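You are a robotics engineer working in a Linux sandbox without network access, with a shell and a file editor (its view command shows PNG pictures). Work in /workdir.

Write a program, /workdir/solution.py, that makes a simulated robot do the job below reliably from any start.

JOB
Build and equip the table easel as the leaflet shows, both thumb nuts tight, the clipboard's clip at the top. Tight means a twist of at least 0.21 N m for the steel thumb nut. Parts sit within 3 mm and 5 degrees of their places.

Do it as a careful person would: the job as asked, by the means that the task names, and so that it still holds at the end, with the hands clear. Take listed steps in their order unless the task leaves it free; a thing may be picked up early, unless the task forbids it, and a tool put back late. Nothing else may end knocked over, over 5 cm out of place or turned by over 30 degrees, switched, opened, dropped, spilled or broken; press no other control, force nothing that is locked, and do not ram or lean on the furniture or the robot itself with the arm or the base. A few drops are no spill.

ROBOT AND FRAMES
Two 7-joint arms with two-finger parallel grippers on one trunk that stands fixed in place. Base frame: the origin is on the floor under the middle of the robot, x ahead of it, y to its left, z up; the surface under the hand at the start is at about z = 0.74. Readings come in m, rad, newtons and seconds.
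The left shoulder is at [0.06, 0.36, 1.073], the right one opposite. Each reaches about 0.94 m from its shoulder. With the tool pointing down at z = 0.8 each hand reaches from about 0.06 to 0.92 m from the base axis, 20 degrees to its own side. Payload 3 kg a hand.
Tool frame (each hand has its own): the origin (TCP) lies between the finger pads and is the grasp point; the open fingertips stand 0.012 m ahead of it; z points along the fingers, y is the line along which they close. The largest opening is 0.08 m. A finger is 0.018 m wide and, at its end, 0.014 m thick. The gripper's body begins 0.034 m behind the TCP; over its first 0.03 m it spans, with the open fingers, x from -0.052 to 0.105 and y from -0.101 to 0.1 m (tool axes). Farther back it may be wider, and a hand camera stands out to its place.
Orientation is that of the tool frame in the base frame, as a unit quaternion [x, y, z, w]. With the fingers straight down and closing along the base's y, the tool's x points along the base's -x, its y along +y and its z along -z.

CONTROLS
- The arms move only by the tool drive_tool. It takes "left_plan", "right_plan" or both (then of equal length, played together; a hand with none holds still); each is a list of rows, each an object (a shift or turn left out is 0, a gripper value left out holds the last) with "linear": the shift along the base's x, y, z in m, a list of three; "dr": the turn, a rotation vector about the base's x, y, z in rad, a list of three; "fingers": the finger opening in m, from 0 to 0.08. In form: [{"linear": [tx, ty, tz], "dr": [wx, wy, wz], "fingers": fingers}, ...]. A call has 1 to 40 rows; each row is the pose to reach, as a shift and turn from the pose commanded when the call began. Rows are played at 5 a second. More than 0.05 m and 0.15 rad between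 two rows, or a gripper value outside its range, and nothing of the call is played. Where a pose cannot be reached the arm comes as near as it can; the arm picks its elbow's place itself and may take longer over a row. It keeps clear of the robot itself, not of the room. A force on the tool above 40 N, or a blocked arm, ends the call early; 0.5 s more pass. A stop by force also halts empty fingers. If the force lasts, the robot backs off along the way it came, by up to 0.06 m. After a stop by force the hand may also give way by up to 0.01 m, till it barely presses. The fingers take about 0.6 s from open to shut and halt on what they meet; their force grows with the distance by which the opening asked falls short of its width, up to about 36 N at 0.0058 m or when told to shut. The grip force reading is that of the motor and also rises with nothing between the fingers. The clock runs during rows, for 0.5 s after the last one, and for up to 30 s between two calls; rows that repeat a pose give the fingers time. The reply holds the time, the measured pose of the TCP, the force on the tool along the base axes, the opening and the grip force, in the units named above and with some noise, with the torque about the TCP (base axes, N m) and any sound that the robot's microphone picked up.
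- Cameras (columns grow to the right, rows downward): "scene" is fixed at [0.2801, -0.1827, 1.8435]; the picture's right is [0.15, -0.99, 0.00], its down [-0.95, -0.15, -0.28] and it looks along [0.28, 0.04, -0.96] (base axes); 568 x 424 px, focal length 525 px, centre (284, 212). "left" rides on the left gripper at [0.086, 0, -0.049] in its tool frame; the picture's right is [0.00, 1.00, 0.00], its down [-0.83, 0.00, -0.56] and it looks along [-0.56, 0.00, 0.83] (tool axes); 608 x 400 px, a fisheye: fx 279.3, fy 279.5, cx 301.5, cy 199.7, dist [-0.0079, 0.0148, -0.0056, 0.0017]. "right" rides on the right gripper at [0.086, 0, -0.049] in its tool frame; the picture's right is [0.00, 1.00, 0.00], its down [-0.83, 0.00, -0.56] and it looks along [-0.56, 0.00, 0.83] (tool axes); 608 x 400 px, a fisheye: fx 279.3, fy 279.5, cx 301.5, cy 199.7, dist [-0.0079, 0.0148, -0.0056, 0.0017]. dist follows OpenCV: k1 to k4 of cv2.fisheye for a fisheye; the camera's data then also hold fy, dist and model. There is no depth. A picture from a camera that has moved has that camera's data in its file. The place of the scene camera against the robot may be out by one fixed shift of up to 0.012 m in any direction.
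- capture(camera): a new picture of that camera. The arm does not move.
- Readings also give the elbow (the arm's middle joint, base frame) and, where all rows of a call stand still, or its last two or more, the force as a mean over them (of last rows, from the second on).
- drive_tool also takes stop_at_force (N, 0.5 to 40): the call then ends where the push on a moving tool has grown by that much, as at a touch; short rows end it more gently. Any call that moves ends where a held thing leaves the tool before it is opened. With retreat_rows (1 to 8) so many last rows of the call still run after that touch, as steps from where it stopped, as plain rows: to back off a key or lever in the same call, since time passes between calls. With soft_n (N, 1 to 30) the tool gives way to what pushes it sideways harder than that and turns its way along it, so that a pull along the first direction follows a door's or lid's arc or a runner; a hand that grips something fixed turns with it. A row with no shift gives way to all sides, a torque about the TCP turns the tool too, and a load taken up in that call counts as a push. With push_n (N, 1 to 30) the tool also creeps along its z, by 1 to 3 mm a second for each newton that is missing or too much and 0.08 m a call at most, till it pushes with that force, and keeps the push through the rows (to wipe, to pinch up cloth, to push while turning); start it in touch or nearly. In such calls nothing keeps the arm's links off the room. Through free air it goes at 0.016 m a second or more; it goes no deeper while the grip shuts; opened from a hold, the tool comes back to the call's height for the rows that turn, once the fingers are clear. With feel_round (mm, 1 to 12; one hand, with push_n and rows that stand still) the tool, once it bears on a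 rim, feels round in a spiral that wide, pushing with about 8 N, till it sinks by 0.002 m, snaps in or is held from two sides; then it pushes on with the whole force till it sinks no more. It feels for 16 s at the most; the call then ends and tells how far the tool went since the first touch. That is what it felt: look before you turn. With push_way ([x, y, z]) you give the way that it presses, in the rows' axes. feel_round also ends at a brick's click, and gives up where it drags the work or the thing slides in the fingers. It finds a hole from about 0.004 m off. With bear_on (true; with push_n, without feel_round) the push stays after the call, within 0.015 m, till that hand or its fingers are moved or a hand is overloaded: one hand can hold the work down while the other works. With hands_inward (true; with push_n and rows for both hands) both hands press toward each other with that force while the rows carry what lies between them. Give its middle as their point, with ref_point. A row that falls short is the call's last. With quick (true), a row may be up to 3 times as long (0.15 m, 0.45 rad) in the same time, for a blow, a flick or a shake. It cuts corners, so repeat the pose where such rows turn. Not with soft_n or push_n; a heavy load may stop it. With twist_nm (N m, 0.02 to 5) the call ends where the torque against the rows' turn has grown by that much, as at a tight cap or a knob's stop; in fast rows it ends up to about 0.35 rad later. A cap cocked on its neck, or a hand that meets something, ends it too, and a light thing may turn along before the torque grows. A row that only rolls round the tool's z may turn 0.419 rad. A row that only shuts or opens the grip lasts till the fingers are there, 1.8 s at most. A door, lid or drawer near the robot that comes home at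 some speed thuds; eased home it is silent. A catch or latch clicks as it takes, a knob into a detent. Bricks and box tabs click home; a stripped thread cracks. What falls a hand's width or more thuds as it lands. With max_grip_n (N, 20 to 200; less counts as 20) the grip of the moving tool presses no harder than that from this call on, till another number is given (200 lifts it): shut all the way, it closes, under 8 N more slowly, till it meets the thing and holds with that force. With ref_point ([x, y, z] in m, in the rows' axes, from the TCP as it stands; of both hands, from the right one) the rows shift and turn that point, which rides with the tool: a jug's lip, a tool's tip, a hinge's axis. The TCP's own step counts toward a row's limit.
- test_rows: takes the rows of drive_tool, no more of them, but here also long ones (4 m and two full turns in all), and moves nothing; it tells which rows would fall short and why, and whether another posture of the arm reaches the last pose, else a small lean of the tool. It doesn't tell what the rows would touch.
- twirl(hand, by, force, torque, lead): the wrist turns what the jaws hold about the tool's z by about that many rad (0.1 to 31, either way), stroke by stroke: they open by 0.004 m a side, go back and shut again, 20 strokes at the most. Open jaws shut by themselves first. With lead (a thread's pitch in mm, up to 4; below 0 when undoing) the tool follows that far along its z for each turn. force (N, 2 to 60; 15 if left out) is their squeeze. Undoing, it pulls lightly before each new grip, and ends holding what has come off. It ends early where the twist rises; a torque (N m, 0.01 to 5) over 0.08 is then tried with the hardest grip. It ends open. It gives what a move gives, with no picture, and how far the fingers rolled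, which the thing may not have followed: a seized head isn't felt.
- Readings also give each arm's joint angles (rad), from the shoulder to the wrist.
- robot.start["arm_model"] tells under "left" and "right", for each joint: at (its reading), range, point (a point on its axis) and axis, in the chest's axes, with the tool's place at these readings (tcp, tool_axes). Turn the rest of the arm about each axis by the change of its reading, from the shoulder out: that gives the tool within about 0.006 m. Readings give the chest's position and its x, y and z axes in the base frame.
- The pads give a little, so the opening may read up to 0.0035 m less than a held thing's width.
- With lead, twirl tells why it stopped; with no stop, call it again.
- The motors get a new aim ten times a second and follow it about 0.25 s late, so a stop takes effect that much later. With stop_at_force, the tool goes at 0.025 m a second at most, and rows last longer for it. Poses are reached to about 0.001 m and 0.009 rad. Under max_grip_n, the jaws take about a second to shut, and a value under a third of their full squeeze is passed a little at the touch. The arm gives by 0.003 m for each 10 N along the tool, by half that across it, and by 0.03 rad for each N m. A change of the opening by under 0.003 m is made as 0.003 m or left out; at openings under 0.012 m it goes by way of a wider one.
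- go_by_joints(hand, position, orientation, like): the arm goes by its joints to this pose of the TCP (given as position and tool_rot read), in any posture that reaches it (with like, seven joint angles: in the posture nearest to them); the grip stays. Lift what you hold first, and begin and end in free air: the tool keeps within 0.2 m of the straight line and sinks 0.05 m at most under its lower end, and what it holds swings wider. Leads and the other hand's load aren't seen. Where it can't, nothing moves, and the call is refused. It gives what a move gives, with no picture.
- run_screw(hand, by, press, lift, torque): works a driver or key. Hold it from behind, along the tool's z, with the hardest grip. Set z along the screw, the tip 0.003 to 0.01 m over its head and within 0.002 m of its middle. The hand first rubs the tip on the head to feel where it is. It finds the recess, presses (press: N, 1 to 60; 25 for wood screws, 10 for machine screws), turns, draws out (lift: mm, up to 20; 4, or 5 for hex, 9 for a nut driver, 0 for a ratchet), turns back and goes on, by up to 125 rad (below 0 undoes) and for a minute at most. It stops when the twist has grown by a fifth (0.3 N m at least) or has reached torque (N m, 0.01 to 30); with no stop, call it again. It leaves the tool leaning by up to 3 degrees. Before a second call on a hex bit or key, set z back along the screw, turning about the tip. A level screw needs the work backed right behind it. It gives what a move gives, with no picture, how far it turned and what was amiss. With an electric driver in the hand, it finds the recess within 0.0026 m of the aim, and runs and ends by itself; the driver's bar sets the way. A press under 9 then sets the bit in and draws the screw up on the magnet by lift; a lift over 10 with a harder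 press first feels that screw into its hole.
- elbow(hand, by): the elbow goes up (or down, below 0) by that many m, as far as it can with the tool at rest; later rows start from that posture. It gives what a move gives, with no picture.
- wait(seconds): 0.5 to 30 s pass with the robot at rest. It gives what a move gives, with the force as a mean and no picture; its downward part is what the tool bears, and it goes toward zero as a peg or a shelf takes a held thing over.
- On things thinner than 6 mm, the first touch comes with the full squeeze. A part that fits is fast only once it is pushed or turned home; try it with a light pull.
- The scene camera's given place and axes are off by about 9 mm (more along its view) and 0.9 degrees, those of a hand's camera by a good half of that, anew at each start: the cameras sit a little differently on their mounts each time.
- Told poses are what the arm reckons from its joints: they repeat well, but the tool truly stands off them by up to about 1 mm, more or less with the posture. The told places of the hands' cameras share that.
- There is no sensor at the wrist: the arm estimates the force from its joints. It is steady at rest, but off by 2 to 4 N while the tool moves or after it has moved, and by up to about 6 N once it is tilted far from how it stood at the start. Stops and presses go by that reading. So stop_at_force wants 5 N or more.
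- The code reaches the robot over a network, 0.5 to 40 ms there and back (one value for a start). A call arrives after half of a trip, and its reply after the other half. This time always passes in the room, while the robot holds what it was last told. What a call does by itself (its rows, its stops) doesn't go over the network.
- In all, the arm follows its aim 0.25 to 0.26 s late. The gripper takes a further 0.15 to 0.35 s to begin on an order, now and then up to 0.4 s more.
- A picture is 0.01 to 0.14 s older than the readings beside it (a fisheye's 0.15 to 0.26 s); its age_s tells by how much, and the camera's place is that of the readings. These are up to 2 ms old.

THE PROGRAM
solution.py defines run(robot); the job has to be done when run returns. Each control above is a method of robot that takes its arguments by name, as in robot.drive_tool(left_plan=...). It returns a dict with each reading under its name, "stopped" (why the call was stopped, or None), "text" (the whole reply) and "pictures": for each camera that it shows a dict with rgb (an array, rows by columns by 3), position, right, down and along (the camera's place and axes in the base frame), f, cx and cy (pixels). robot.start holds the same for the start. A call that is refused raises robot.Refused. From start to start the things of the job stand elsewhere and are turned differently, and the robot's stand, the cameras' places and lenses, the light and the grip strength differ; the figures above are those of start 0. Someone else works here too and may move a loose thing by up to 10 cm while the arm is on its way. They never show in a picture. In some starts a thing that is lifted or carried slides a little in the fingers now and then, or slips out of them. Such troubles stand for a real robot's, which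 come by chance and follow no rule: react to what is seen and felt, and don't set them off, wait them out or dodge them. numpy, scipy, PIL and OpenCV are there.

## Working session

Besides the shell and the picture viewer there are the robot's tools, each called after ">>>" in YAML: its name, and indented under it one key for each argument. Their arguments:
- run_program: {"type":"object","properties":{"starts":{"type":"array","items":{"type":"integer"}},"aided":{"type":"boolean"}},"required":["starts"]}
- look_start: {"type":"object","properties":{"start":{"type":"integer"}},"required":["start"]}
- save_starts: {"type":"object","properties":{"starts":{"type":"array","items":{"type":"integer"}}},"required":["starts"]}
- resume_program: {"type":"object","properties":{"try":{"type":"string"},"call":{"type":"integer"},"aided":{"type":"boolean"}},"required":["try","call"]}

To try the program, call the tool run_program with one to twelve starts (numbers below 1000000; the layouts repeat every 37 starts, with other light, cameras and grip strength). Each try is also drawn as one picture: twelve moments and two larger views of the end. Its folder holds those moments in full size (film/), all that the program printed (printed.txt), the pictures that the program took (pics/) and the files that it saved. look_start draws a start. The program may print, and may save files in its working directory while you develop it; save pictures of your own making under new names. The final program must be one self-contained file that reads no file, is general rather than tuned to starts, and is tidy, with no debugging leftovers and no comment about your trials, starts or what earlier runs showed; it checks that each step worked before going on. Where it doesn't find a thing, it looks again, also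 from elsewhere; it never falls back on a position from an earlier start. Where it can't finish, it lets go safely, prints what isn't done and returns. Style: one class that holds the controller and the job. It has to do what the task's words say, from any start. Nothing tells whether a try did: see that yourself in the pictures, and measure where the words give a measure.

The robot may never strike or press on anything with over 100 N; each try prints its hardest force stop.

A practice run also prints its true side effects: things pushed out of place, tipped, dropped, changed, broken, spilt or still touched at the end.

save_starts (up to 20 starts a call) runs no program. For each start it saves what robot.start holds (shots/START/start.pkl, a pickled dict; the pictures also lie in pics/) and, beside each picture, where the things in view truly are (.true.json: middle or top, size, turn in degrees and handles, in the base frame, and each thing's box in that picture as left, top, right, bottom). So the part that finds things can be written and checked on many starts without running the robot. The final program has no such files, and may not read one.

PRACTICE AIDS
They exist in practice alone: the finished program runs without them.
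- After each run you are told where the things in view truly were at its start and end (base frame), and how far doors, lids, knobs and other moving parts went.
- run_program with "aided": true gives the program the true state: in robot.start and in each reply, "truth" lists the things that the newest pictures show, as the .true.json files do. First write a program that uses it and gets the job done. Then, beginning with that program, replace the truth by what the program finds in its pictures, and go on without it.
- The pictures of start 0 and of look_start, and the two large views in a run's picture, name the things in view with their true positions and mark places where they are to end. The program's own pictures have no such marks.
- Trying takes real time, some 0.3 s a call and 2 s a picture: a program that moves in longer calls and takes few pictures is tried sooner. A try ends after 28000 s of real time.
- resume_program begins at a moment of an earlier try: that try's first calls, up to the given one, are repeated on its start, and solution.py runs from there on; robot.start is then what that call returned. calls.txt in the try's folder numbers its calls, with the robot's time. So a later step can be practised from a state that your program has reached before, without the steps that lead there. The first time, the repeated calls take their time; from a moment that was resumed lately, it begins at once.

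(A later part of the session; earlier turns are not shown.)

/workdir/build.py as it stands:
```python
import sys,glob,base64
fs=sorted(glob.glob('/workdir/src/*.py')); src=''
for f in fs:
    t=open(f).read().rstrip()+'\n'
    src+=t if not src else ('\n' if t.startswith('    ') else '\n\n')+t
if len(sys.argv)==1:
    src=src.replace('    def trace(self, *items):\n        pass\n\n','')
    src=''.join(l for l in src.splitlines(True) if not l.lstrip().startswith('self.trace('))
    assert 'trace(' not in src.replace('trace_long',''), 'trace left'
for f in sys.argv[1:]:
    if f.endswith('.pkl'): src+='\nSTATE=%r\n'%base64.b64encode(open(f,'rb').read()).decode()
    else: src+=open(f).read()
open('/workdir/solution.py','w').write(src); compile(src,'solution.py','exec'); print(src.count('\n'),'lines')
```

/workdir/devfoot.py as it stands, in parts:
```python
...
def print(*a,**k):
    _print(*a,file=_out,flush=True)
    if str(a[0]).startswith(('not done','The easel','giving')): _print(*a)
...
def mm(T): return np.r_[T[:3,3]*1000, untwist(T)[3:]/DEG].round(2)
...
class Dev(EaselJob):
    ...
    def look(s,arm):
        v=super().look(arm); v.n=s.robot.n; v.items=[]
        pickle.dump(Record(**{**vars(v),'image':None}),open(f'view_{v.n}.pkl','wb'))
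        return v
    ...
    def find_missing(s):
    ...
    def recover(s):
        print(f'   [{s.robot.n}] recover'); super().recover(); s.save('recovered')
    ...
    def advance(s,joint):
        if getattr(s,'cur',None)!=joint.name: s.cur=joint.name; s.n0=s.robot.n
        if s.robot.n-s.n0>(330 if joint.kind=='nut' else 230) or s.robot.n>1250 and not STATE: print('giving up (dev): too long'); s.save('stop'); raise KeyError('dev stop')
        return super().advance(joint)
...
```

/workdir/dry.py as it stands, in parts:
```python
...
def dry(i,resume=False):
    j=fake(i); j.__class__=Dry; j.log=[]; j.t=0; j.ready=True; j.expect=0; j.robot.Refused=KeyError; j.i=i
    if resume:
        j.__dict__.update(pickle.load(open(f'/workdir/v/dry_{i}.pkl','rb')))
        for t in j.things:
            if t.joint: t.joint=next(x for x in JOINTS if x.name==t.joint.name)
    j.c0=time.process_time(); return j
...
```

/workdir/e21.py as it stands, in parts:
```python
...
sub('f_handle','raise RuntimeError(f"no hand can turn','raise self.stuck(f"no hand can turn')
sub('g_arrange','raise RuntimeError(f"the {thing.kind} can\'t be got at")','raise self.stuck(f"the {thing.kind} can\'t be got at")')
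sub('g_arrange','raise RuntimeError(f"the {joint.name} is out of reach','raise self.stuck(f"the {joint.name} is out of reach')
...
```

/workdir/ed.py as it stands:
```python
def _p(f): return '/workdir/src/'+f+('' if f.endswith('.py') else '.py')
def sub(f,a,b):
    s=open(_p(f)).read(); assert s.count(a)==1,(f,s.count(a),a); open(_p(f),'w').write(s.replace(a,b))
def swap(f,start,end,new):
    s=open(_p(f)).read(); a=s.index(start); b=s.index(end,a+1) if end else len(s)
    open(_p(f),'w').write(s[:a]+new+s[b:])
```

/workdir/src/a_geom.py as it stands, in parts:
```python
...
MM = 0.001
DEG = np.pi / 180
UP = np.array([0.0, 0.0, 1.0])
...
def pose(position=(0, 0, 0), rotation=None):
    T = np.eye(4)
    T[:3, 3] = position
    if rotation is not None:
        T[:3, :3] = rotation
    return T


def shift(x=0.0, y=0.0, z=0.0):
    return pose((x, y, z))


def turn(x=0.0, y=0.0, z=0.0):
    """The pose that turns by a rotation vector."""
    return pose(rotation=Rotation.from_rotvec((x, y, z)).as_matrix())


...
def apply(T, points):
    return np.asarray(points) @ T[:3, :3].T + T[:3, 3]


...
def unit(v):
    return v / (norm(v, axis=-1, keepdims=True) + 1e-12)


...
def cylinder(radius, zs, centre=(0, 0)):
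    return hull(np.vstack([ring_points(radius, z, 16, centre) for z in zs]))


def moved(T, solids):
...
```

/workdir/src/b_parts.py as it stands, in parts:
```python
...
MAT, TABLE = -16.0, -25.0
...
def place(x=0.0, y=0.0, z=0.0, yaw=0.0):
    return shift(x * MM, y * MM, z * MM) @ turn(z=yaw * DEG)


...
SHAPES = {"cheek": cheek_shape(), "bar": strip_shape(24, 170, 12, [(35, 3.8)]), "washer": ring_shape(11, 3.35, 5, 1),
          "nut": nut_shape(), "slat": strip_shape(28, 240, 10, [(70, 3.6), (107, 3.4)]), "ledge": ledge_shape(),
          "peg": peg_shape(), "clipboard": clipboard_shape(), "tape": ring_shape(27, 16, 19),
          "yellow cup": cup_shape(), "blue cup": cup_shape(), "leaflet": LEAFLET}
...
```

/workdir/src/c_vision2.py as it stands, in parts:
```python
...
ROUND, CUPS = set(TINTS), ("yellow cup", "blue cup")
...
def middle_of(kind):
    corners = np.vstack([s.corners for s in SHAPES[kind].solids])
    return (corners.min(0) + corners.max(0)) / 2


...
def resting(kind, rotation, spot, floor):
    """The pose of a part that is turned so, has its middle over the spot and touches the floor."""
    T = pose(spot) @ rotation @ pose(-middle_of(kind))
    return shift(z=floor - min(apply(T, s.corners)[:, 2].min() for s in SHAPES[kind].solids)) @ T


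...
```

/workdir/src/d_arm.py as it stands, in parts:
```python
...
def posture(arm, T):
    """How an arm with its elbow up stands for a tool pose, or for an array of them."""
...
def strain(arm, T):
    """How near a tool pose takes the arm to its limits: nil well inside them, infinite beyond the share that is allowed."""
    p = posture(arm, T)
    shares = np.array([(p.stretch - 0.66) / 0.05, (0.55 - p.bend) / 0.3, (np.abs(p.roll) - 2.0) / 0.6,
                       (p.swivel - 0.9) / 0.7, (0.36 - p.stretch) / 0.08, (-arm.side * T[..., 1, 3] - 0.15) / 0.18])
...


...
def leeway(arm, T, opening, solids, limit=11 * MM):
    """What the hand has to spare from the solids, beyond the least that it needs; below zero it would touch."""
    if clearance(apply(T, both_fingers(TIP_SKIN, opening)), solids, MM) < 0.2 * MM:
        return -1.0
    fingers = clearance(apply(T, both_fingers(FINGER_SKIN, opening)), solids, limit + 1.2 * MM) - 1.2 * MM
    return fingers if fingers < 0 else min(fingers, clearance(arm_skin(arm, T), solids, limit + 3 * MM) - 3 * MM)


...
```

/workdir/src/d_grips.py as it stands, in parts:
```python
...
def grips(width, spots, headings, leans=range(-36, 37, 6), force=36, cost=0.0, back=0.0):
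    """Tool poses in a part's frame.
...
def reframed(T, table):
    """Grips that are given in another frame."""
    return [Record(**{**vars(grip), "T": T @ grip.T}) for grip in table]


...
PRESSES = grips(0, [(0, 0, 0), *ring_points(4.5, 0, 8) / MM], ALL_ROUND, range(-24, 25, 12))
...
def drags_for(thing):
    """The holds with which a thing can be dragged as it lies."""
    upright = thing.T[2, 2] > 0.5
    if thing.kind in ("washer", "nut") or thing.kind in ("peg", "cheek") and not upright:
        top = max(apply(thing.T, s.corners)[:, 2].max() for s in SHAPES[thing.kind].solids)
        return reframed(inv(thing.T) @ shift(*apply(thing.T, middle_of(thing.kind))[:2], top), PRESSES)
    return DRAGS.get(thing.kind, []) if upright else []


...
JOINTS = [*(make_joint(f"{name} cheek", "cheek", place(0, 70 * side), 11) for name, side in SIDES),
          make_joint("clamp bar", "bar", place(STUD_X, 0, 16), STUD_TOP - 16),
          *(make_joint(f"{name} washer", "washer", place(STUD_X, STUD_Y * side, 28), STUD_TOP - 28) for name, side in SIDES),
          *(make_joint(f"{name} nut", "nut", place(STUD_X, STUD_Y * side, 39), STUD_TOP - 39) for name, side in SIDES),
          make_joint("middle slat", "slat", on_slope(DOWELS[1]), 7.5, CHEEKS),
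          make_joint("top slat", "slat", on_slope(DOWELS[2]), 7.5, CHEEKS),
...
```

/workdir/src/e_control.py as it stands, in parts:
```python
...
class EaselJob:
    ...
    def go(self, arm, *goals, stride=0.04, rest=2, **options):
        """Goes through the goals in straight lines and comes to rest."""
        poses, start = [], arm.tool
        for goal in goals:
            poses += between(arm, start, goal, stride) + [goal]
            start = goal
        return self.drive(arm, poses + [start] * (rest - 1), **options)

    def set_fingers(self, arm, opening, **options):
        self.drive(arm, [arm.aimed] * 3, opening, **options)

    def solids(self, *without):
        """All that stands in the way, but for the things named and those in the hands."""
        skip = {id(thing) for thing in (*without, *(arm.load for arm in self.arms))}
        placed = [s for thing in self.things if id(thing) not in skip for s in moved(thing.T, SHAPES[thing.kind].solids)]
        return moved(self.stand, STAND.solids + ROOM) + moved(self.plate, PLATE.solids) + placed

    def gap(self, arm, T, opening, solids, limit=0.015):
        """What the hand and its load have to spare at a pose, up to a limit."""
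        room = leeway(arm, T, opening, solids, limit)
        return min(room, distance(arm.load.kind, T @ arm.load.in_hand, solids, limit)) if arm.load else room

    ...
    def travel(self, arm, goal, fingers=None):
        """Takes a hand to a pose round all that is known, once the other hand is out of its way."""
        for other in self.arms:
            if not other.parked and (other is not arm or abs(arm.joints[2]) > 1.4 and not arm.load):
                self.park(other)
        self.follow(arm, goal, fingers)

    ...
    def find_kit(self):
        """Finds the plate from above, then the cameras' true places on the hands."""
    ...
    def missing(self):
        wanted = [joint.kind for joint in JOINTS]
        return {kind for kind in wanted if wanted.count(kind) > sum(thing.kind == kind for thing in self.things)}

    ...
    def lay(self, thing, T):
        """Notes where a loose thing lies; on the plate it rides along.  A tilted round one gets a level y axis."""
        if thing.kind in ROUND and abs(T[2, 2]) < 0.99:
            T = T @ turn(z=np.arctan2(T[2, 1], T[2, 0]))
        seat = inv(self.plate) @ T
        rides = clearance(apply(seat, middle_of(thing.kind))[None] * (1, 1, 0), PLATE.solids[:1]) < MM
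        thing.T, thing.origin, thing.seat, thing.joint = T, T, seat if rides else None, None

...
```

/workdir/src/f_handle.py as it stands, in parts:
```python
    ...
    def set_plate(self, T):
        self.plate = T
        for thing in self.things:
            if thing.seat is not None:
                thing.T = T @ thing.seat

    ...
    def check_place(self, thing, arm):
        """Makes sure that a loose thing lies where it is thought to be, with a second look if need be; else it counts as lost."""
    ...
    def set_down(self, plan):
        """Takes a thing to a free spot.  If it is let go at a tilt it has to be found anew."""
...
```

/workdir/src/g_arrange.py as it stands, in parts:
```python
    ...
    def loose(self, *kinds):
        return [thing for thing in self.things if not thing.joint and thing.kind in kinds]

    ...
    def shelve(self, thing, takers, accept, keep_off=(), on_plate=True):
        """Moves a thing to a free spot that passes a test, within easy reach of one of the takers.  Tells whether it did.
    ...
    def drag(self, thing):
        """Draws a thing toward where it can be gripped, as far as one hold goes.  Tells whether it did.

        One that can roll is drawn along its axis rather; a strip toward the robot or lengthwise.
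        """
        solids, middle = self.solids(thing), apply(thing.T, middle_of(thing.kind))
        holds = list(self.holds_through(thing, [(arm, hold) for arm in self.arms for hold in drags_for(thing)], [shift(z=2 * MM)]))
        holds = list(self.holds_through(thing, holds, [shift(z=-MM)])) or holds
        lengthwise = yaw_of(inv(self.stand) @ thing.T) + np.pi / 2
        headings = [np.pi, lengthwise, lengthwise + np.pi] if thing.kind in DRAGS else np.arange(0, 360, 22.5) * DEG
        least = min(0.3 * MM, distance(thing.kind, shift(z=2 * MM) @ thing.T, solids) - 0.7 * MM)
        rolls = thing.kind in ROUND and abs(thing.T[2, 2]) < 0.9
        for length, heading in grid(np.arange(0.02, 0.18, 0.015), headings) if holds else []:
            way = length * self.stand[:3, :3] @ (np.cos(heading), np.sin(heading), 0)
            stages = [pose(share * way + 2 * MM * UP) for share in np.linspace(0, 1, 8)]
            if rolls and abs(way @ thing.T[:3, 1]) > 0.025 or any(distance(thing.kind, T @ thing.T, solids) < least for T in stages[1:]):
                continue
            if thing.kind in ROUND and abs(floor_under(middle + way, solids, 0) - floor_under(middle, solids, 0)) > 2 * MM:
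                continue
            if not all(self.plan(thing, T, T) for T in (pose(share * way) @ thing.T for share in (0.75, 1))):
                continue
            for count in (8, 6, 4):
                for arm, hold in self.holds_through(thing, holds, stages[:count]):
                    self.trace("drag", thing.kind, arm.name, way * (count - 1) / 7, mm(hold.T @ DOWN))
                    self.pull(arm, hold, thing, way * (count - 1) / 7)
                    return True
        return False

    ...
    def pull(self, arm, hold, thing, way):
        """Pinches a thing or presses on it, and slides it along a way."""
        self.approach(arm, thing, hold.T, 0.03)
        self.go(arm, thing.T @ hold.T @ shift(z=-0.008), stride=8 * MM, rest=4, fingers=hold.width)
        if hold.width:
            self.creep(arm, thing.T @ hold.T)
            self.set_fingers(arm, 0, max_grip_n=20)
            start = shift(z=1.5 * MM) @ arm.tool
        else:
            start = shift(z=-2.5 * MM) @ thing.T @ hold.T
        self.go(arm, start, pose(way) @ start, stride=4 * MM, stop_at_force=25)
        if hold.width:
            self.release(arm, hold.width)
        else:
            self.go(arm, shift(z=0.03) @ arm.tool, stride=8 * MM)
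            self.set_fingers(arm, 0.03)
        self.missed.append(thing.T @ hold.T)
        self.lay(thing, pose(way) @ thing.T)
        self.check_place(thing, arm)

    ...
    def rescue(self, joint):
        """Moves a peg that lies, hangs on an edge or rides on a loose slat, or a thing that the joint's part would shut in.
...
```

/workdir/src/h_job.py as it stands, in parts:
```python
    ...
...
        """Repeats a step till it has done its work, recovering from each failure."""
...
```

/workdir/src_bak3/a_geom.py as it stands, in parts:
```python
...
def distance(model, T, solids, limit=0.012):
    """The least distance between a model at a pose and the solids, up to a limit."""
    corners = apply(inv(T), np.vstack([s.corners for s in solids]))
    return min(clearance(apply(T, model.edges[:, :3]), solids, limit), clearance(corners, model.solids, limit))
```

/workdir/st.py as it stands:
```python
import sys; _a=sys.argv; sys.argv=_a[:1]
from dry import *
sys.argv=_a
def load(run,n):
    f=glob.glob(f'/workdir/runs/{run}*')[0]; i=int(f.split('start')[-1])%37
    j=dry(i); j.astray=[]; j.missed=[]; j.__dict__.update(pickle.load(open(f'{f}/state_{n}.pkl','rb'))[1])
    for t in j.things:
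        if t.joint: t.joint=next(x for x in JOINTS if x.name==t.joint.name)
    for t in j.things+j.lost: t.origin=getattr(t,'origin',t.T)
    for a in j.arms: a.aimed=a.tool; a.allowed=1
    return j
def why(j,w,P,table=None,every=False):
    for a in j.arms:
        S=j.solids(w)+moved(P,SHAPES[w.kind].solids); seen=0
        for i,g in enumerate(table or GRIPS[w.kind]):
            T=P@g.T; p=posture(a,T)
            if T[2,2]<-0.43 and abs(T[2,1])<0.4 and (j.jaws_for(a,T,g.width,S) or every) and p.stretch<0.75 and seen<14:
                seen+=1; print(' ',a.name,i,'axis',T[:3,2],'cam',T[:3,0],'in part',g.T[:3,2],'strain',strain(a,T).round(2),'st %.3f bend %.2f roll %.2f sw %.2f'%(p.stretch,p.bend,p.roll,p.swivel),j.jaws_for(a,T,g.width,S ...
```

```bash
cd /workdir && cat > x4.py <<'E'
def run(robot):
    j=Dev(robot); j.find_kit(); j.find_missing()
    var=robot.start['truth'][0]['centre'][0]>0.62
    def true_peg(c):
        xs=[x for x in j.robot.truth if 'peg' in x['name']]; x=min(xs,key=lambda x:norm(np.array(x['centre'])-c)); return np.array(x['centre'])
    def mypeg(): return min(j.loose('peg'),key=lambda t:abs(t.T[2,2]))
    HOME=(-0.16,0.0,0)
    def prepare():
        j.find_missing()
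        for t in j.loose(*ROUND):
            if t.kind!='peg' and norm((t.T-j.stand@shift(*HOME))[:2,3])<0.09: j.shelve(t,j.arms,lambda s:s[0,3]>j.stand[0,3]-0.07,moved(j.stand@place(-160,0,-16),[cylinder(100,(0,1))]))
        j.find_missing(); peg=min(j.loose('peg'),key=lambda t:-t.T[2,2])
        for h in (90,135,45,270,225,315):
            spot=resting('peg',turn(z=h*DEG)@turn(y=55*DEG),apply(j.stand,HOME),j.stand[2,3]+MAT*MM)
            plan=j.plan(peg,spot)
            if plan: j.set_down(plan); break
        j.find_missing()
    j.persist(prepare,lambda: not j.missing() and abs(mypeg().T[2,2])<0.5,3)
    A=[(2.5,0,0,1,20),(2.5,0,90,1,20),(2.5,24,0,1,20),(2.5,24,0,1,20),(2.5,0,0,0,20),(2.5,0,90,0,20),(2.5,24,90,1,20),(2.5,0,0,1,20)]
    B=[(5,0,0,1,20),(1,0,0,1,20),(2.5,12,0,1,20),(2.5,0,45,1,20),(2.5,24,0,0,20),(2.5,24,90,0,20),(1.2,0,0,0,20),(2.5,0,0,0.7,20)]
    for depth,lean,head,along,length in (A if var else B):
      try:
        peg=mypeg(); mid=apply(peg.T,middle_of('peg')); ax=unit(peg.T[:3,2]*(1,1,0)); side=np.cross(UP,ax)
        home=apply(j.stand,HOME)-mid
        way=along*ax*(np.sign(ax@home) or 1)+np.sqrt(1-along**2)*side*(np.sign(side@home) or 1); way*=length*MM
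        top=max(apply(peg.T,s.corners)[:,2].max() for s in SHAPES['peg'].solids)
        opts=[(strain(a,T),a,T) for a in j.arms for f,l in ((0,lean),(180,-lean)) for T in [shift(*mid[:2],top)@turn(z=np.arctan2(ax[1],ax[0]))@grips(0,[(0,0,0)],[head+f],[l])[0].T]
              if all(leeway(a,pose(w)@shift(z=-MM)@T,0,j.solids(peg))>=0 for w in (0*way,way))]
        c,arm,T=min(opts,key=lambda o:o[0]+0.5*o[1].parked,default=(np.inf,0,0))
        if not np.isfinite(c): print('skip',depth,lean,head); continue
        j.travel(arm,T@shift(z=-0.035),0.03); j.look(arm); p0=true_peg(mid)
        j.go(arm,T@shift(z=-0.008),stride=8*MM,rest=4,fingers=0); f0=arm.force
        start=shift(z=-depth*MM)@T
        j.go(arm,start,stride=4*MM,rest=4); f1=arm.force; z1=(arm.tool-T)[2,3]
        st=j.go(arm,start,pose(way)@start,stride=4*MM,rest=3,stop_at_force=25); f2=arm.force; j.look(arm); pm=true_peg(mid)
        j.go(arm,shift(z=0.03)@arm.tool,stride=8*MM); j.set_fingers(arm,0.03); j.look(arm); p1=true_peg(mid)
        print(f'EXP d {depth} lean {lean} head {head} along {along}: at {mm(inv(j.stand)@peg.T)[:2]} moved {(pm-p0)@unit(way)*1000:.0f}/{(p1-p0)@unit(way)*1000:.0f} total {norm(p1-p0)*1000:.0f} z {z1*1000:.1f} Fz {(f1-f0)[2]:.1f} {(f2-f0)[2]:.1f} Fway {(f2-f0)@unit(way):.1f} {bool(st)} headward {np.sign(way@ax)}')
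        j.lay(peg,pose((p1-p0)*(1,1,0))@peg.T)
        j.check_place(peg,arm)
      except RuntimeError as e:
        print('trouble',e); j.recover(); j.find_missing()
E
python build.py devfoot.py x4.py
```

```text
2569 lines
```

>>> run_program:
  starts: [6,27]
  aided: true

```text
start 6: the program ran to its end; ended at 363 s after 189 calls; force stops 0; side effects: none; picture: runs/041_start6/film.png
truly, at the start (base frame, m): black clamp bar middle [0.695, 0.3, 0.765], turned -90.0 degrees; lipped easel ledge middle [0.88, 0.3, 0.773], turned -90.0 degrees; easel cheek middle [0.69, -0.335, 0.802], turned -180.0 degrees; easel slat middle [0.755, 0.3, 0.764], turned -90.0 degrees; red stop peg middle [0.755, -0.201, 0.763], turned -38.0 degrees; nylon washer middle [0.664, 0.177, 0.751], turned 69.0 degrees; blue water cup middle [0.595, 0.402, 0.772], turned 132.0 degrees; easel cheek middle [0.62, -0.335, 0.802], turned -180.0 degrees; easel slat middle [0.816, 0.3, 0.764], turned -90.0 degrees; red stop peg middle [0.634, -0.198, 0.763], turned 25.0 degrees; nylon washer middle [0.729, 0.207, 0.751], turned -113.0 degrees; yellow water cup middle [0.634, 0.287, 0.772], turned 116.0 degrees; green low-tack tape middle [0.583, 0.203, 0.758], turned 46.0 degrees; sketch clipboard middle [0.82, -0.335, 0.771], turned -90.0 degrees; steel thumb nut middle [0.583, 0.019, 0.757], turned -137.0 degrees; steel thumb nut middle [0.605, -0.047, 0.757], turned -90.0 degrees
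truly, at the end (base frame, m): black clamp bar middle [0.695, 0.3, 0.765], turned -90.0 degrees; lipped easel ledge middle [0.88, 0.3, 0.773], turned -90.0 degrees; easel cheek middle [0.69, -0.335, 0.802], turned -180.0 degrees; easel slat middle [0.755, 0.3, 0.764], turned -90.0 degrees; red stop peg middle [0.755, -0.201, 0.763], turned -38.0 degrees; nylon washer middle [0.664, 0.177, 0.751], turned 69.0 degrees; blue water cup middle [0.595, 0.402, 0.772], turned 132.0 degrees; easel cheek middle [0.62, -0.335, 0.802], turned -180.0 degrees; easel slat middle [0.816, 0.3, 0.764], turned -90.0 degrees; red stop peg middle [0.621, 0.028, 0.756], turned -172.0 degrees; nylon washer middle [0.729, 0.207, 0.751], turned -113.0 degrees; yellow water cup middle [0.634, 0.287, 0.772], turned 116.0 degrees; green low-tack tape middle [0.583, 0.203, 0.758], turned 46.0 degrees; sketch clipboard middle [0.82, -0.335, 0.771], turned -90.0 degrees; steel thumb nut middle [0.73, 0.059, 0.773], turned -113.0 degrees; steel thumb nut middle [0.717, -0.086, 0.773], turned -90.0 degrees

start 27: the program ran to its end; ended at 282 s after 160 calls; force stops 1, the hardest at 40 N; side effects: none; picture: runs/041_start27/film.png
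truly, at the start (base frame, m): black clamp bar middle [0.595, 0.3, 0.765], turned -90.0 degrees; lipped easel ledge middle [0.78, 0.3, 0.773], turned -90.0 degrees; easel cheek middle [0.59, -0.335, 0.802], turned -180.0 degrees; easel slat middle [0.655, 0.3, 0.764], turned -90.0 degrees; red stop peg middle [0.473, -0.218, 0.763], turned -151.0 degrees; nylon washer middle [0.681, 0.274, 0.751], turned -22.0 degrees; blue water cup middle [0.485, 0.417, 0.772], turned -159.0 degrees; easel cheek middle [0.52, -0.335, 0.802], turned -180.0 degrees; easel slat middle [0.716, 0.3, 0.764], turned -90.0 degrees; red stop peg middle [0.488, -0.263, 0.763], turned -133.0 degrees; nylon washer middle [0.5, 0.146, 0.751], turned -43.0 degrees; yellow water cup middle [0.515, 0.302, 0.772], turned -90.0 degrees; green low-tack tape middle [0.486, 0.23, 0.758], turned -70.0 degrees; sketch clipboard middle [0.72, -0.335, 0.771], turned -90.0 degrees; steel thumb nut middle [0.521, 0.013, 0.757], turned 76.0 degrees; steel thumb nut middle [0.486, -0.087, 0.757], turned 162.0 degrees
truly, at the end (base frame, m): black clamp bar middle [0.595, 0.3, 0.765], turned -90.0 degrees; lipped easel ledge middle [0.78, 0.3, 0.773], turned -90.0 degrees; easel cheek middle [0.59, -0.335, 0.802], turned 180.0 degrees; easel slat middle [0.655, 0.3, 0.764], turned -90.0 degrees; red stop peg middle [0.514, 0.023, 0.756], turned -174.0 degrees; nylon washer middle [0.681, 0.274, 0.751], turned -22.0 degrees; easel cheek middle [0.52, -0.335, 0.802], turned 180.0 degrees; easel slat middle [0.716, 0.3, 0.764], turned -90.0 degrees; red stop peg middle [0.488, -0.263, 0.763], turned -133.0 degrees; nylon washer middle [0.5, 0.146, 0.751], turned -43.0 degrees; yellow water cup middle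 [0.515, 0.302, 0.772], turned -90.0 degrees; green low-tack tape middle [0.486, 0.23, 0.758], turned -70.0 degrees; sketch clipboard middle [0.72, -0.335, 0.771], turned -90.0 degrees; steel thumb nut middle [0.63, 0.035, 0.773], turned 83.0 degrees; steel thumb nut middle [0.486, -0.087, 0.757], turned 162.0 degrees; easel parts board middle [0.635, -0.015, 0.752], turned -90.0 degrees
```

```bash
cd /workdir; cp final_v2.py solution.py; grep -hE "EXP|trouble|skip|stopped|SOUND" runs/041_start*/trace.txt | cut -c1-200 | tail -45
```

```text
EXP d 5 lean 0 head 0 along 1: at [-160.17   -8.38] moved 4/-1 total 3 z -0.1 Fz 10.7 19.9 Fway -0.2 False headward -1.0
EXP d 1 lean 0 head 0 along 1: at [-156.28   -7.65] moved 1/1 total 1 z 0.7 Fz 3.8 1.8 Fway 1.2 False headward -1.0
EXP d 2.5 lean 12 head 0 along 1: at [-155.24   -8.85] moved 0/0 total 0 z -0.3 Fz 4.5 -0.5 Fway 0.7 False headward -1.0
EXP d 2.5 lean 0 head 45 along 1: at [-155.15   -8.82] moved 10/10 total 10 z -0.1 Fz 4.9 0.9 Fway 2.7 True headward -1.0
EXP d 2.5 lean 24 head 0 along 0: at [-153.56  -18.94] moved 10/11 total 11 z 0.7 Fz 8.3 11.3 Fway -1.2 False headward -1.0
EXP d 2.5 lean 24 head 90 along 0: at [-163.29  -20.65] moved 8/8 total 8 z -1.4 Fz 2.7 -0.3 Fway 0.3 False headward -1.0
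EXP d 1.2 lean 0 head 0 along 0: at [-156.8   -20.89] moved 10/10 total 10 z 0.6 Fz 2.5 2.6 Fway 0.0 False headward 1.0
EXP d 2.5 lean 0 head 0 along 0.7: at [-166.17  -22.6 ] moved 10/11 total 11 z 0.7 Fz 5.9 10.6 Fway -6.7 False headward 1.0
   [51] drive_tool stopped: stopped in row 6 (left hand): the held thing left the tool; the commanded pose is now the measured one
trouble: the nut slipped out of the fingers
EXP d 2.5 lean 0 head 0 along 1: at [-159.32   -9.56] moved 4/1 total 1 z 0.2 Fz 4.7 -0.4 Fway 0.9 False headward -1.0
EXP d 2.5 lean 0 head 90 along 1: at [-159.99  -10.34] moved 8/8 total 8 z 0.8 Fz 6.2 2.1 Fway -0.8 True headward -1.0
EXP d 2.5 lean 24 head 0 along 1: at [-158.47  -17.69] moved -0/-1 total 1 z 0.8 Fz 8.8 3.4 Fway 0.2 False headward 1.0
EXP d 2.5 lean 24 head 0 along 1: at [-156.28  -18.68] moved -1/-1 total 1 z -0.4 Fz 3.5 0.2 Fway -0.2 False headward 1.0
EXP d 2.5 lean 0 head 0 along 0: at [-155.89  -19.78] moved 10/10 total 10 z -0.1 Fz 4.3 7.5 Fway 1.0 False headward -1.0
EXP d 2.5 lean 0 head 90 along 0: at [-166.25  -21.01] moved 10/14 total 14 z -0.1 Fz 4.2 8.1 Fway 1.3 False headward 1.0
EXP d 2.5 lean 24 head 90 along 1: at [-153.11  -19.72] moved 7/7 total 7 z -0.3 Fz 5.1 4.1 Fway -1.4 False headward 1.0
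EXP d 2.5 lean 0 head 0 along 1: at [-151.82  -12.71] moved 0/-4 total 4 z 1.3 Fz 7.6 3.3 Fway 1.4 False headward -1.0
```

```bash
cd /workdir && cat > e24.py <<'E'
from ed import *
sub('d_grips','''    """The holds with which a thing can be dragged as it lies."""
''','''    """The holds with which a thing can be dragged as it lies.  A peg follows best with the fingers' seam across it."""
''')
sub('d_grips','''        return reframed(inv(thing.T) @ shift(*apply(thing.T, middle_of(thing.kind))[:2], top), PRESSES)
''','''        presses = reframed(inv(thing.T) @ shift(*apply(thing.T, middle_of(thing.kind))[:2], top), PRESSES)
        for press in presses if thing.kind == "peg" else []:
            press.cost += 3 * (1 - abs(press.T[2, 1]))
        return presses
''')
sub('g_arrange','''        One that can roll is drawn along its axis rather; a strip toward the robot or lengthwise.
''','''        One that can roll is rolled only a little way, a peg rather than slid; a strip goes toward the robot or lengthwise.
''')
sub('g_arrange','''        least = min(0.3 * MM, distance(thing.kind, shift(z=2 * MM) @ thing.T, solids) - 0.7 * MM)
''','''        if thing.kind == "peg":
            headings = sorted(headings, key=lambda heading: -abs(np.cos(heading - lengthwise)))
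        least = min(0.3 * MM, distance(thing.kind, shift(z=2 * MM) @ thing.T, solids) - 0.7 * MM)
''')
sub('g_arrange','''        """Pinches a thing or presses on it, and slides it along a way."""''','''        """Pinches a thing or presses on it, and draws it along a way; a peg follows half as far."""''')
sub('g_arrange','''        self.lay(thing, pose(way) @ thing.T)
''','''        self.lay(thing, pose(way / 2 if thing.kind == "peg" else way) @ thing.T)
''')
E
python e24.py; grep -n "^def yaw_of" -A3 src/a_geom.py; cat > r132.py <<'E'
from st import *
for dx,yaw in ((-124,-55),(-121,-85),(-128,-30),(-122,100)):
    j=dry(21); j.missed=[]; j.astray=[]
    for jt in JOINTS[:2]:
        t=[t for t in j.things if t.kind=='cheek' and not t.joint][0]; t.joint=jt; t.seat=jt.seat
    j.set_plate(j.plate); peg=j.loose('peg')[0]
    j.lay(peg,resting('peg',turn(z=(yaw+180)*DEG)@turn(y=90*DEG),apply(j.stand,(dx*MM,-0.1,0)),j.stand[2,3]+MAT*MM))
    t=time.time()
    for k in range(6):
        if not j.rescue(JOINTS[2]): break
        j.find_missing()
    print(dx,yaw,j.log,round(time.time()-t),flush=True)
E
timeout 550 python r132.py
```

```text
64:def yaw_of(T):
65-    return np.arctan2(T[1, 0] - T[0, 1], T[0, 0] + T[1, 1])
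66-
67-
-124 -55 ['drag peg r [-18.  -8.]', 'shelve peg r [-185   64   -9] tilt [ 127.    0. -127.]', 'shelve peg up r [-148 -425    0]'] 28Traceback (most recent call last):
  File "/workdir/r132.py", line 10, in <module>
    if not j.rescue(JOINTS[2]): break
           ~~~~~~~~^^^^^^^^^^^
  File "all", line 2129, in rescue
  File "all", line 2129, in <genexpr>
  File "all", line 2078, in stand_up
  File "all", line 1716, in set_down
  File "all", line 1224, in travel
  File "all", line 1229, in follow
  File "all", line 1217, in route
RuntimeError: the right hand has no free way
```

```bash
cd /workdir && cat > r132.py <<'E'
from st import *
cases=[(-121,-85),(-128,-30),(-122,100),(-150,0),(-150,60),(-150,170)]
for dx,yaw in cases[int(sys.argv[1])::2]:
    j=dry(21); j.missed=[]; j.astray=[]
    for jt in JOINTS[:2]:
        t=[t for t in j.things if t.kind=='cheek' and not t.joint][0]; t.joint=jt; t.seat=jt.seat
    j.set_plate(j.plate); peg=j.loose('peg')[0]
    j.lay(peg,resting('peg',turn(z=(yaw+180)*DEG)@turn(y=90*DEG),apply(j.stand,(dx*MM,-0.1,0)),j.stand[2,3]+MAT*MM))
    t=time.time(); o=j.route
    def route(arm,goal,opening):
        try: return o(arm,goal,opening)
        except RuntimeError:
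            S=j.solids()
            for T in (arm.tool,goal): p=posture(arm,T); print('   ',arm.name,bool(arm.load),mm(inv(j.stand)@T)[:3],T[:3,2],T[:3,0],f'st {p.stretch:.3f} b {p.bend:.2f} r {p.roll:.2f} sw {p.swivel:.2f} gap {1000*j.gap(arm,T,opening,S):.1f}')
            raise
    j.route=route
    def step():
        j.find_missing()
        j.advance(JOINTS[2])
    try: j.persist(step,lambda: not j.lost and not any(a.load for a in j.arms) and all(p.T[2,2]>0.9 for p in j.loose('peg')),6)
    except RuntimeError as e: print(e)
    print(dx,yaw,j.log,round(time.time()-t),flush=True)
E
(timeout 560 python r132.py 0 > v/a.txt 2>&1 & timeout 560 python r132.py 1 > v/b.txt 2>&1; wait); cat v/a.txt v/b.txt
```

```text
    right True [-207.   -20.3   17.2] [ 0.4  -0.   -0.92] [-0.92  0.   -0.4 ] st 0.547 b 0.27 r 2.16 sw 0.89 gap 5.8
    right True [-145.8 -433.2   37.7] [-0.24  0.89 -0.4 ] [-0.1   0.39  0.92] st 0.660 b 1.67 r 1.42 sw 0.86 gap 15.0
trouble: the right hand has no free way
    right True [-207.    27.7   17.2] [ 0.4  -0.   -0.92] [-0.92  0.   -0.4 ] st 0.571 b 0.33 r 2.12 sw 0.79 gap 15.0
    right True [-148.  -433.5   37.7] [ 0.    0.92 -0.4 ] [0.   0.4  0.92] st 0.616 b 1.46 r 1.41 sw 1.04 gap 15.0
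trouble: the right hand has no free way
-121 -85 ['drag peg r [-25.  60.]', 'drag peg r [-20.   0.]', 'shelve peg r [-185  -20   -9] tilt [-127.    0.  127.]', 'shelve peg up r [-148 -425    0]', 'shelve peg r [-185   28   -9] tilt [-127.    0.  127.]', 'shelve peg up r [-148 -425    0]', 'shelve peg r [-105 -224   -9] tilt [ 0. 90. -0.]', 'REACH 0.715 release', 'REACH 0.715 persist', 'shelve peg up r [-148 -425    0]', 'REACH 0.715 travel'] 87
-122 100 ['drag peg r [-25.  60.]', 'drag peg r [-14.  14.]', 'drag peg r [-20.   0.]', 'shelve peg r [-199 -258   -9] tilt [ 69.  69. -69.]', 'shelve peg up r [-148 -425    0]'] 60
    right True [-207.   -20.3   17.2] [ 0.4  -0.   -0.92] [-0.92  0.   -0.4 ] st 0.547 b 0.27 r 2.16 sw 0.89 gap 5.8
    right True [-145.8 -433.2   37.7] [-0.24  0.89 -0.4 ] [-0.1   0.39  0.92] st 0.660 b 1.67 r 1.42 sw 0.86 gap 15.0
trouble: the right hand has no free way
    right True [-207.    27.7   17.2] [ 0.4  -0.   -0.92] [-0.92  0.   -0.4 ] st 0.571 b 0.33 r 2.12 sw 0.79 gap 15.0
    right True [-148.  -433.5   37.7] [ 0.    0.92 -0.4 ] [0.   0.4  0.92] st 0.616 b 1.46 r 1.41 sw 1.04 gap 15.0
trouble: the right hand has no free way
-150 60 ['shelve peg r [-185  -20   -9] tilt [-127.    0.  127.]', 'shelve peg up r [-148 -425    0]', 'shelve peg r [-185   28   -9] tilt [-127.    0.  127.]', 'shelve peg up r [-148 -425    0]', 'shelve peg r [-105 -224   -9] tilt [ 0. 90. -0.]', 'REACH 0.715 release', 'REACH 0.715 persist', 'shelve peg up r [-148 -425    0]', 'REACH 0.715 travel'] 66
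-128 -30 ['shelve peg r [-101  -89    7] tilt [ 69.  69. -69.]', 'shelve peg up r [-148 -425    0]'] 33
-150 0 ['drag peg r [ 0. 20.]', 'shelve peg l [-199 -236  -16]'] 33
-150 170 ['drag peg r [ 0. 20.]', 'shelve peg r [-197 -454   -9] tilt [ 35.  85. -35.]', 'shelve peg up r [-148 -425    0]'] 40
```

```bash
cd /workdir && ls && cmp solution.py final_v2.py && wc -l src/*.py && diff -r src src_bak13 | head -400
```

```text
ba.py
base.py
build.py
cam.py
cand_v2.py
corr0.pkl
corr1.pkl
dev.py
devfoot.py
dr.sh
dry.py
e1.py
e10.py
e11.py
e12.py
e13.py
e14.py
e15.py
e16.py
e17.py
e18.py
e19.py
e2.py
e20.py
e21.py
e22.py
e23.py
e24.py
e3.py
e4.py
e5.py
e9.py
ed.py
ev.sh
fake.py
final_v1.py
final_v2.py
hv.py
j1.py
j2.py
j3.py
j4.py
lg.py
lint.py
m_clip.py
m_fing.py
m_hold.py
m_plate.py
m_things.py
metro.py
metro2.py
nuts.py
o4.txt
orth.py
pics
pr.sh
pv.py
q1.py
q10.py
q2.py
q3.py
q4.py
q5.py
q6.py
q7.py
q8.py
q9.py
r132.py
r136.py
r136b.py
r142.py
r142b.py
r142c.py
rows.py
rp.py
runs
shots
slips.py
solution.py
src
src_bak1
src_bak10
src_bak11
src_bak12
src_bak13
src_bak2
src_bak3
src_bak4
src_bak5
src_bak6
src_bak7
src_bak8
src_bak9
st.py
start0
stats.py
sv.py
t.py
t1.py
t10.py
t11.py
t12.py
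t13.py
t14.py
t15.py
t2.py
t3.py
t4.py
t5.py
t6.py
t7.py
t8.py
t9.py
tab.py
tab2.py
tr.py
v
vt.py
x1.py
x2.py
x3.py
x4.py
x_survey.py
xd.py
xd2.py
zv.py
   219 src/a_geom.py
   122 src/b_parts.py
   239 src/c_vision.py
   165 src/c_vision2.py
   130 src/d_arm.py
   122 src/d_grips.py
    49 src/d_stances.py
   369 src/e_control.py
   462 src/f_handle.py
   391 src/g_arrange.py
   146 src/h_job.py
  2414 total
diff -r src/d_arm.py src_bak13/d_arm.py
70c70
<     """How near a tool pose takes the arm to its limits: nil well inside them, infinite beyond the share that is allowed."""
---
>     """How near a tool pose takes the arm to its limits: nil well inside them, infinite beyond."""
74c74
<     return np.where(shares.max(0) > arm.allowed, np.inf, np.sum(np.maximum(shares, 0) ** 2, 0))
---
>     return np.where(shares.max(0) > 1, np.inf, np.sum(np.maximum(shares, 0) ** 2, 0))
diff -r src/d_grips.py src_bak13/d_grips.py
60,61c60
<          "tape": grips(54, [(0, 0, 3), (0, 0, 8)], ALL_ROUND, range(-24, 25, 12), force=25)
<          + grips(54, [(0, 0, 4)], ALL_ROUND, (-35, 35), force=25, cost=1, back=4) + skew_grips(54, 9.5, [9], (45, 65, 90), 25),
---
>          "tape": grips(54, [(0, 0, 3), (0, 0, 8)], ALL_ROUND, range(-24, 25, 12), force=25) + skew_grips(54, 9.5, [9], (45, 65, 90), 25),
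63d61
<             + grips(50, [(0, 0, 32)], ALL_ROUND, (-35, 35), force=25, cost=1, back=8)
85c83
<     """The holds with which a thing can be dragged as it lies.  A peg follows best with the fingers' seam across it."""
---
>     """The holds with which a thing can be dragged as it lies."""
89,92c87
<         presses = reframed(inv(thing.T) @ shift(*apply(thing.T, middle_of(thing.kind))[:2], top), PRESSES)
<         for press in presses if thing.kind == "peg" else []:
<             press.cost += 3 * (1 - abs(press.T[2, 1]))
<         return presses
---
>         return reframed(inv(thing.T) @ shift(*apply(thing.T, middle_of(thing.kind))[:2], top), PRESSES)
diff -r src/e_control.py src_bak13/e_control.py
15c15
<             self.arms.append(Record(name=name, side=side, shoulder=shoulder, load=None, parked=False, allowed=1))
---
>             self.arms.append(Record(name=name, side=side, shoulder=shoulder, load=None, parked=False))
40,45d39
<     def stuck(self, reason):
<         """The error for a step for which there is no plan.  The next try may take the arms nearer to their limits."""
<         for arm in self.arms:
<             arm.allowed = 1.16
<         return RuntimeError(reason)
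< 
148c142
<         for rise, back, swerve, level in grid((0, 0.05), (0, 0.04, 0.1, 0.2), (0, 0.5, -0.5), levels):
---
>         for back, swerve, level in grid((0, 0.04, 0.1, 0.2), (0, 0.5, -0.5), levels):
156c150
<                 found.append(self.skim(arm, way, level + rise, opening, solids))
---
>                 found.append(self.skim(arm, way, level, opening, solids))
159,160c153
<         self.missed.append(goal)
<         raise self.stuck(f"the {arm.name} hand has no free way")
---
>         raise RuntimeError(f"the {arm.name} hand has no free way")
208c201
<             cost += 0.05 * norm(turns - arm.tool, axis=(1, 2)) + 0.3 * arm.parked + 3 * bool(arm.load) + self.failures_at(turns)
---
>             cost += 0.05 * norm(turns - arm.tool, axis=(1, 2)) + 0.3 * arm.parked + 3 * bool(arm.load)
225c218
<         raise self.stuck("a place is out of the cameras' reach")
---
>         raise RuntimeError("a place is out of the cameras' reach")
diff -r src/f_handle.py src_bak13/f_handle.py
14,20c14,16
<         """How often a hand has already failed at about these tool poses, or on its way to them."""
<         count = np.zeros(tools.shape[:-2])
<         for T in self.missed:
<             apart = norm((tools - T)[..., :3, 3], axis=-1)
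<             same_line = np.abs(tools[..., :3, 1] @ T[:3, 1]) > 0.94
<             count += (apart < 0.012) & same_line | (apart < 0.04) & (norm((tools - T)[..., :3, :3], axis=(-1, -2)) < 0.3)
<         return count
---
>         """How often the fingers have already failed at about these tool poses."""
>         spots, across = tools[..., :3, 3], tools[..., :3, 1]
>         return sum((norm(spots - T[:3, 3], axis=-1) < 0.012) & (np.abs(across @ T[:3, 1]) > 0.94) for T in self.missed)
37d32
<         toll = np.where(slant < 69 * DEG, 0.5 * slant ** 2, np.inf) + 1.5 * self.failures_at(tools)
40c35
<             effort = strain(arm, tools) + strain(arm, shift(z=0.04) @ tools) + toll
---
>             effort = strain(arm, tools) + strain(arm, shift(z=0.04) @ tools) + np.where(slant < 69 * DEG, 0.5 * slant ** 2, np.inf)
42c37
<             total += np.array([grip.cost for grip in table]) + 0.1 * arm.parked
---
>             total += np.array([grip.cost for grip in table]) + 0.1 * arm.parked + 1.5 * self.failures_at(tools[0])
302,309d296
<     def let_down(self, arm):
<         """Lowers a load straight down till it rests on something, and lets go of it."""
<         thing = arm.load
<         self.creep(arm, shift(z=self.stand[2, 3] + TABLE * MM - arm.tool[2, 3]) @ arm.tool, stride=4 * MM)
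<         self.missed.append(arm.tool)
<         self.release(arm, thing.width + 0.01)
<         self.forget(thing)
< 
429c416
<             raise self.stuck(f"no hand can turn the {nut.joint.name}")
---
>             raise RuntimeError(f"no hand can turn the {nut.joint.name}")
diff -r src/g_arrange.py src_bak13/g_arrange.py
92c92
<         One that can roll is rolled only a little way, a peg rather than slid; a strip goes toward the robot or lengthwise.
---
>         One that can roll is drawn along its axis rather; a strip toward the robot or lengthwise.
99,100d98
<         if thing.kind == "peg":
<             headings = sorted(headings, key=lambda heading: -abs(np.cos(heading - lengthwise)))
130c128
<         """Pinches a thing or presses on it, and draws it along a way; a peg follows half as far."""
---
>         """Pinches a thing or presses on it, and slides it along a way."""
146c144
<         self.lay(thing, pose(way / 2 if thing.kind == "peg" else way) @ thing.T)
---
>         self.lay(thing, pose(way) @ thing.T)
174c172
<         raise self.stuck(f"the {thing.kind} can't be got at")
---
>         raise RuntimeError(f"the {thing.kind} can't be got at")
296c294
<         raise self.stuck(f"the {joint.name} is out of reach wherever the plate stands")
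---
>         raise RuntimeError(f"the {joint.name} is out of reach wherever the plate stands")
330c328
<                         raise self.stuck(f"the {thing.kind} can't be moved out of the plate's way")
---
>                         raise RuntimeError(f"the {thing.kind} can't be moved out of the plate's way")
350c348
<         raise self.stuck("the plate can't be taken hold of")
---
>         raise RuntimeError("the plate can't be taken hold of")
diff -r src/h_job.py src_bak13/h_job.py
20c20
<         holder = next((arm for arm in self.arms if arm.load), None)
---
>         held = [arm.load for arm in self.arms if arm.load]
28,32c28,31
<         if holder:
<             held = holder.load
<             held.tries += 1
<             plan = held.kind == joint.kind and held.tries < 3 and not self.doubted and self.fitting(held, seat)
<             return self.mount(joint, plan) if plan else self.put_away(held) if held.tries < 5 else self.let_down(holder)
---
>         if held:
>             held[0].tries += 1
>             plan = held[0].kind == joint.kind and held[0].tries < 3 and not self.doubted and self.fitting(held[0], seat)
>             return self.mount(joint, plan) if plan else self.put_away(held[0])
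66c65
<             raise self.stuck(f"there is no place for the {thing.kind}")
---
>             raise RuntimeError(f"there is no place for the {thing.kind}")
84c83
<     def persist(self, step, finished, patience=14):
---
>     def persist(self, step, finished, patience=10):
94,95d92
<                 for arm in self.arms:
<                     arm.allowed = 1
120,121c117
<             for step in (self.recover, lambda: arm.load and self.put_away(arm.load), lambda: arm.load and self.let_down(arm),
<                          lambda: self.park(arm)):
---
>             for step in (self.recover, lambda: arm.load and self.put_away(arm.load), lambda: self.park(arm)):
```

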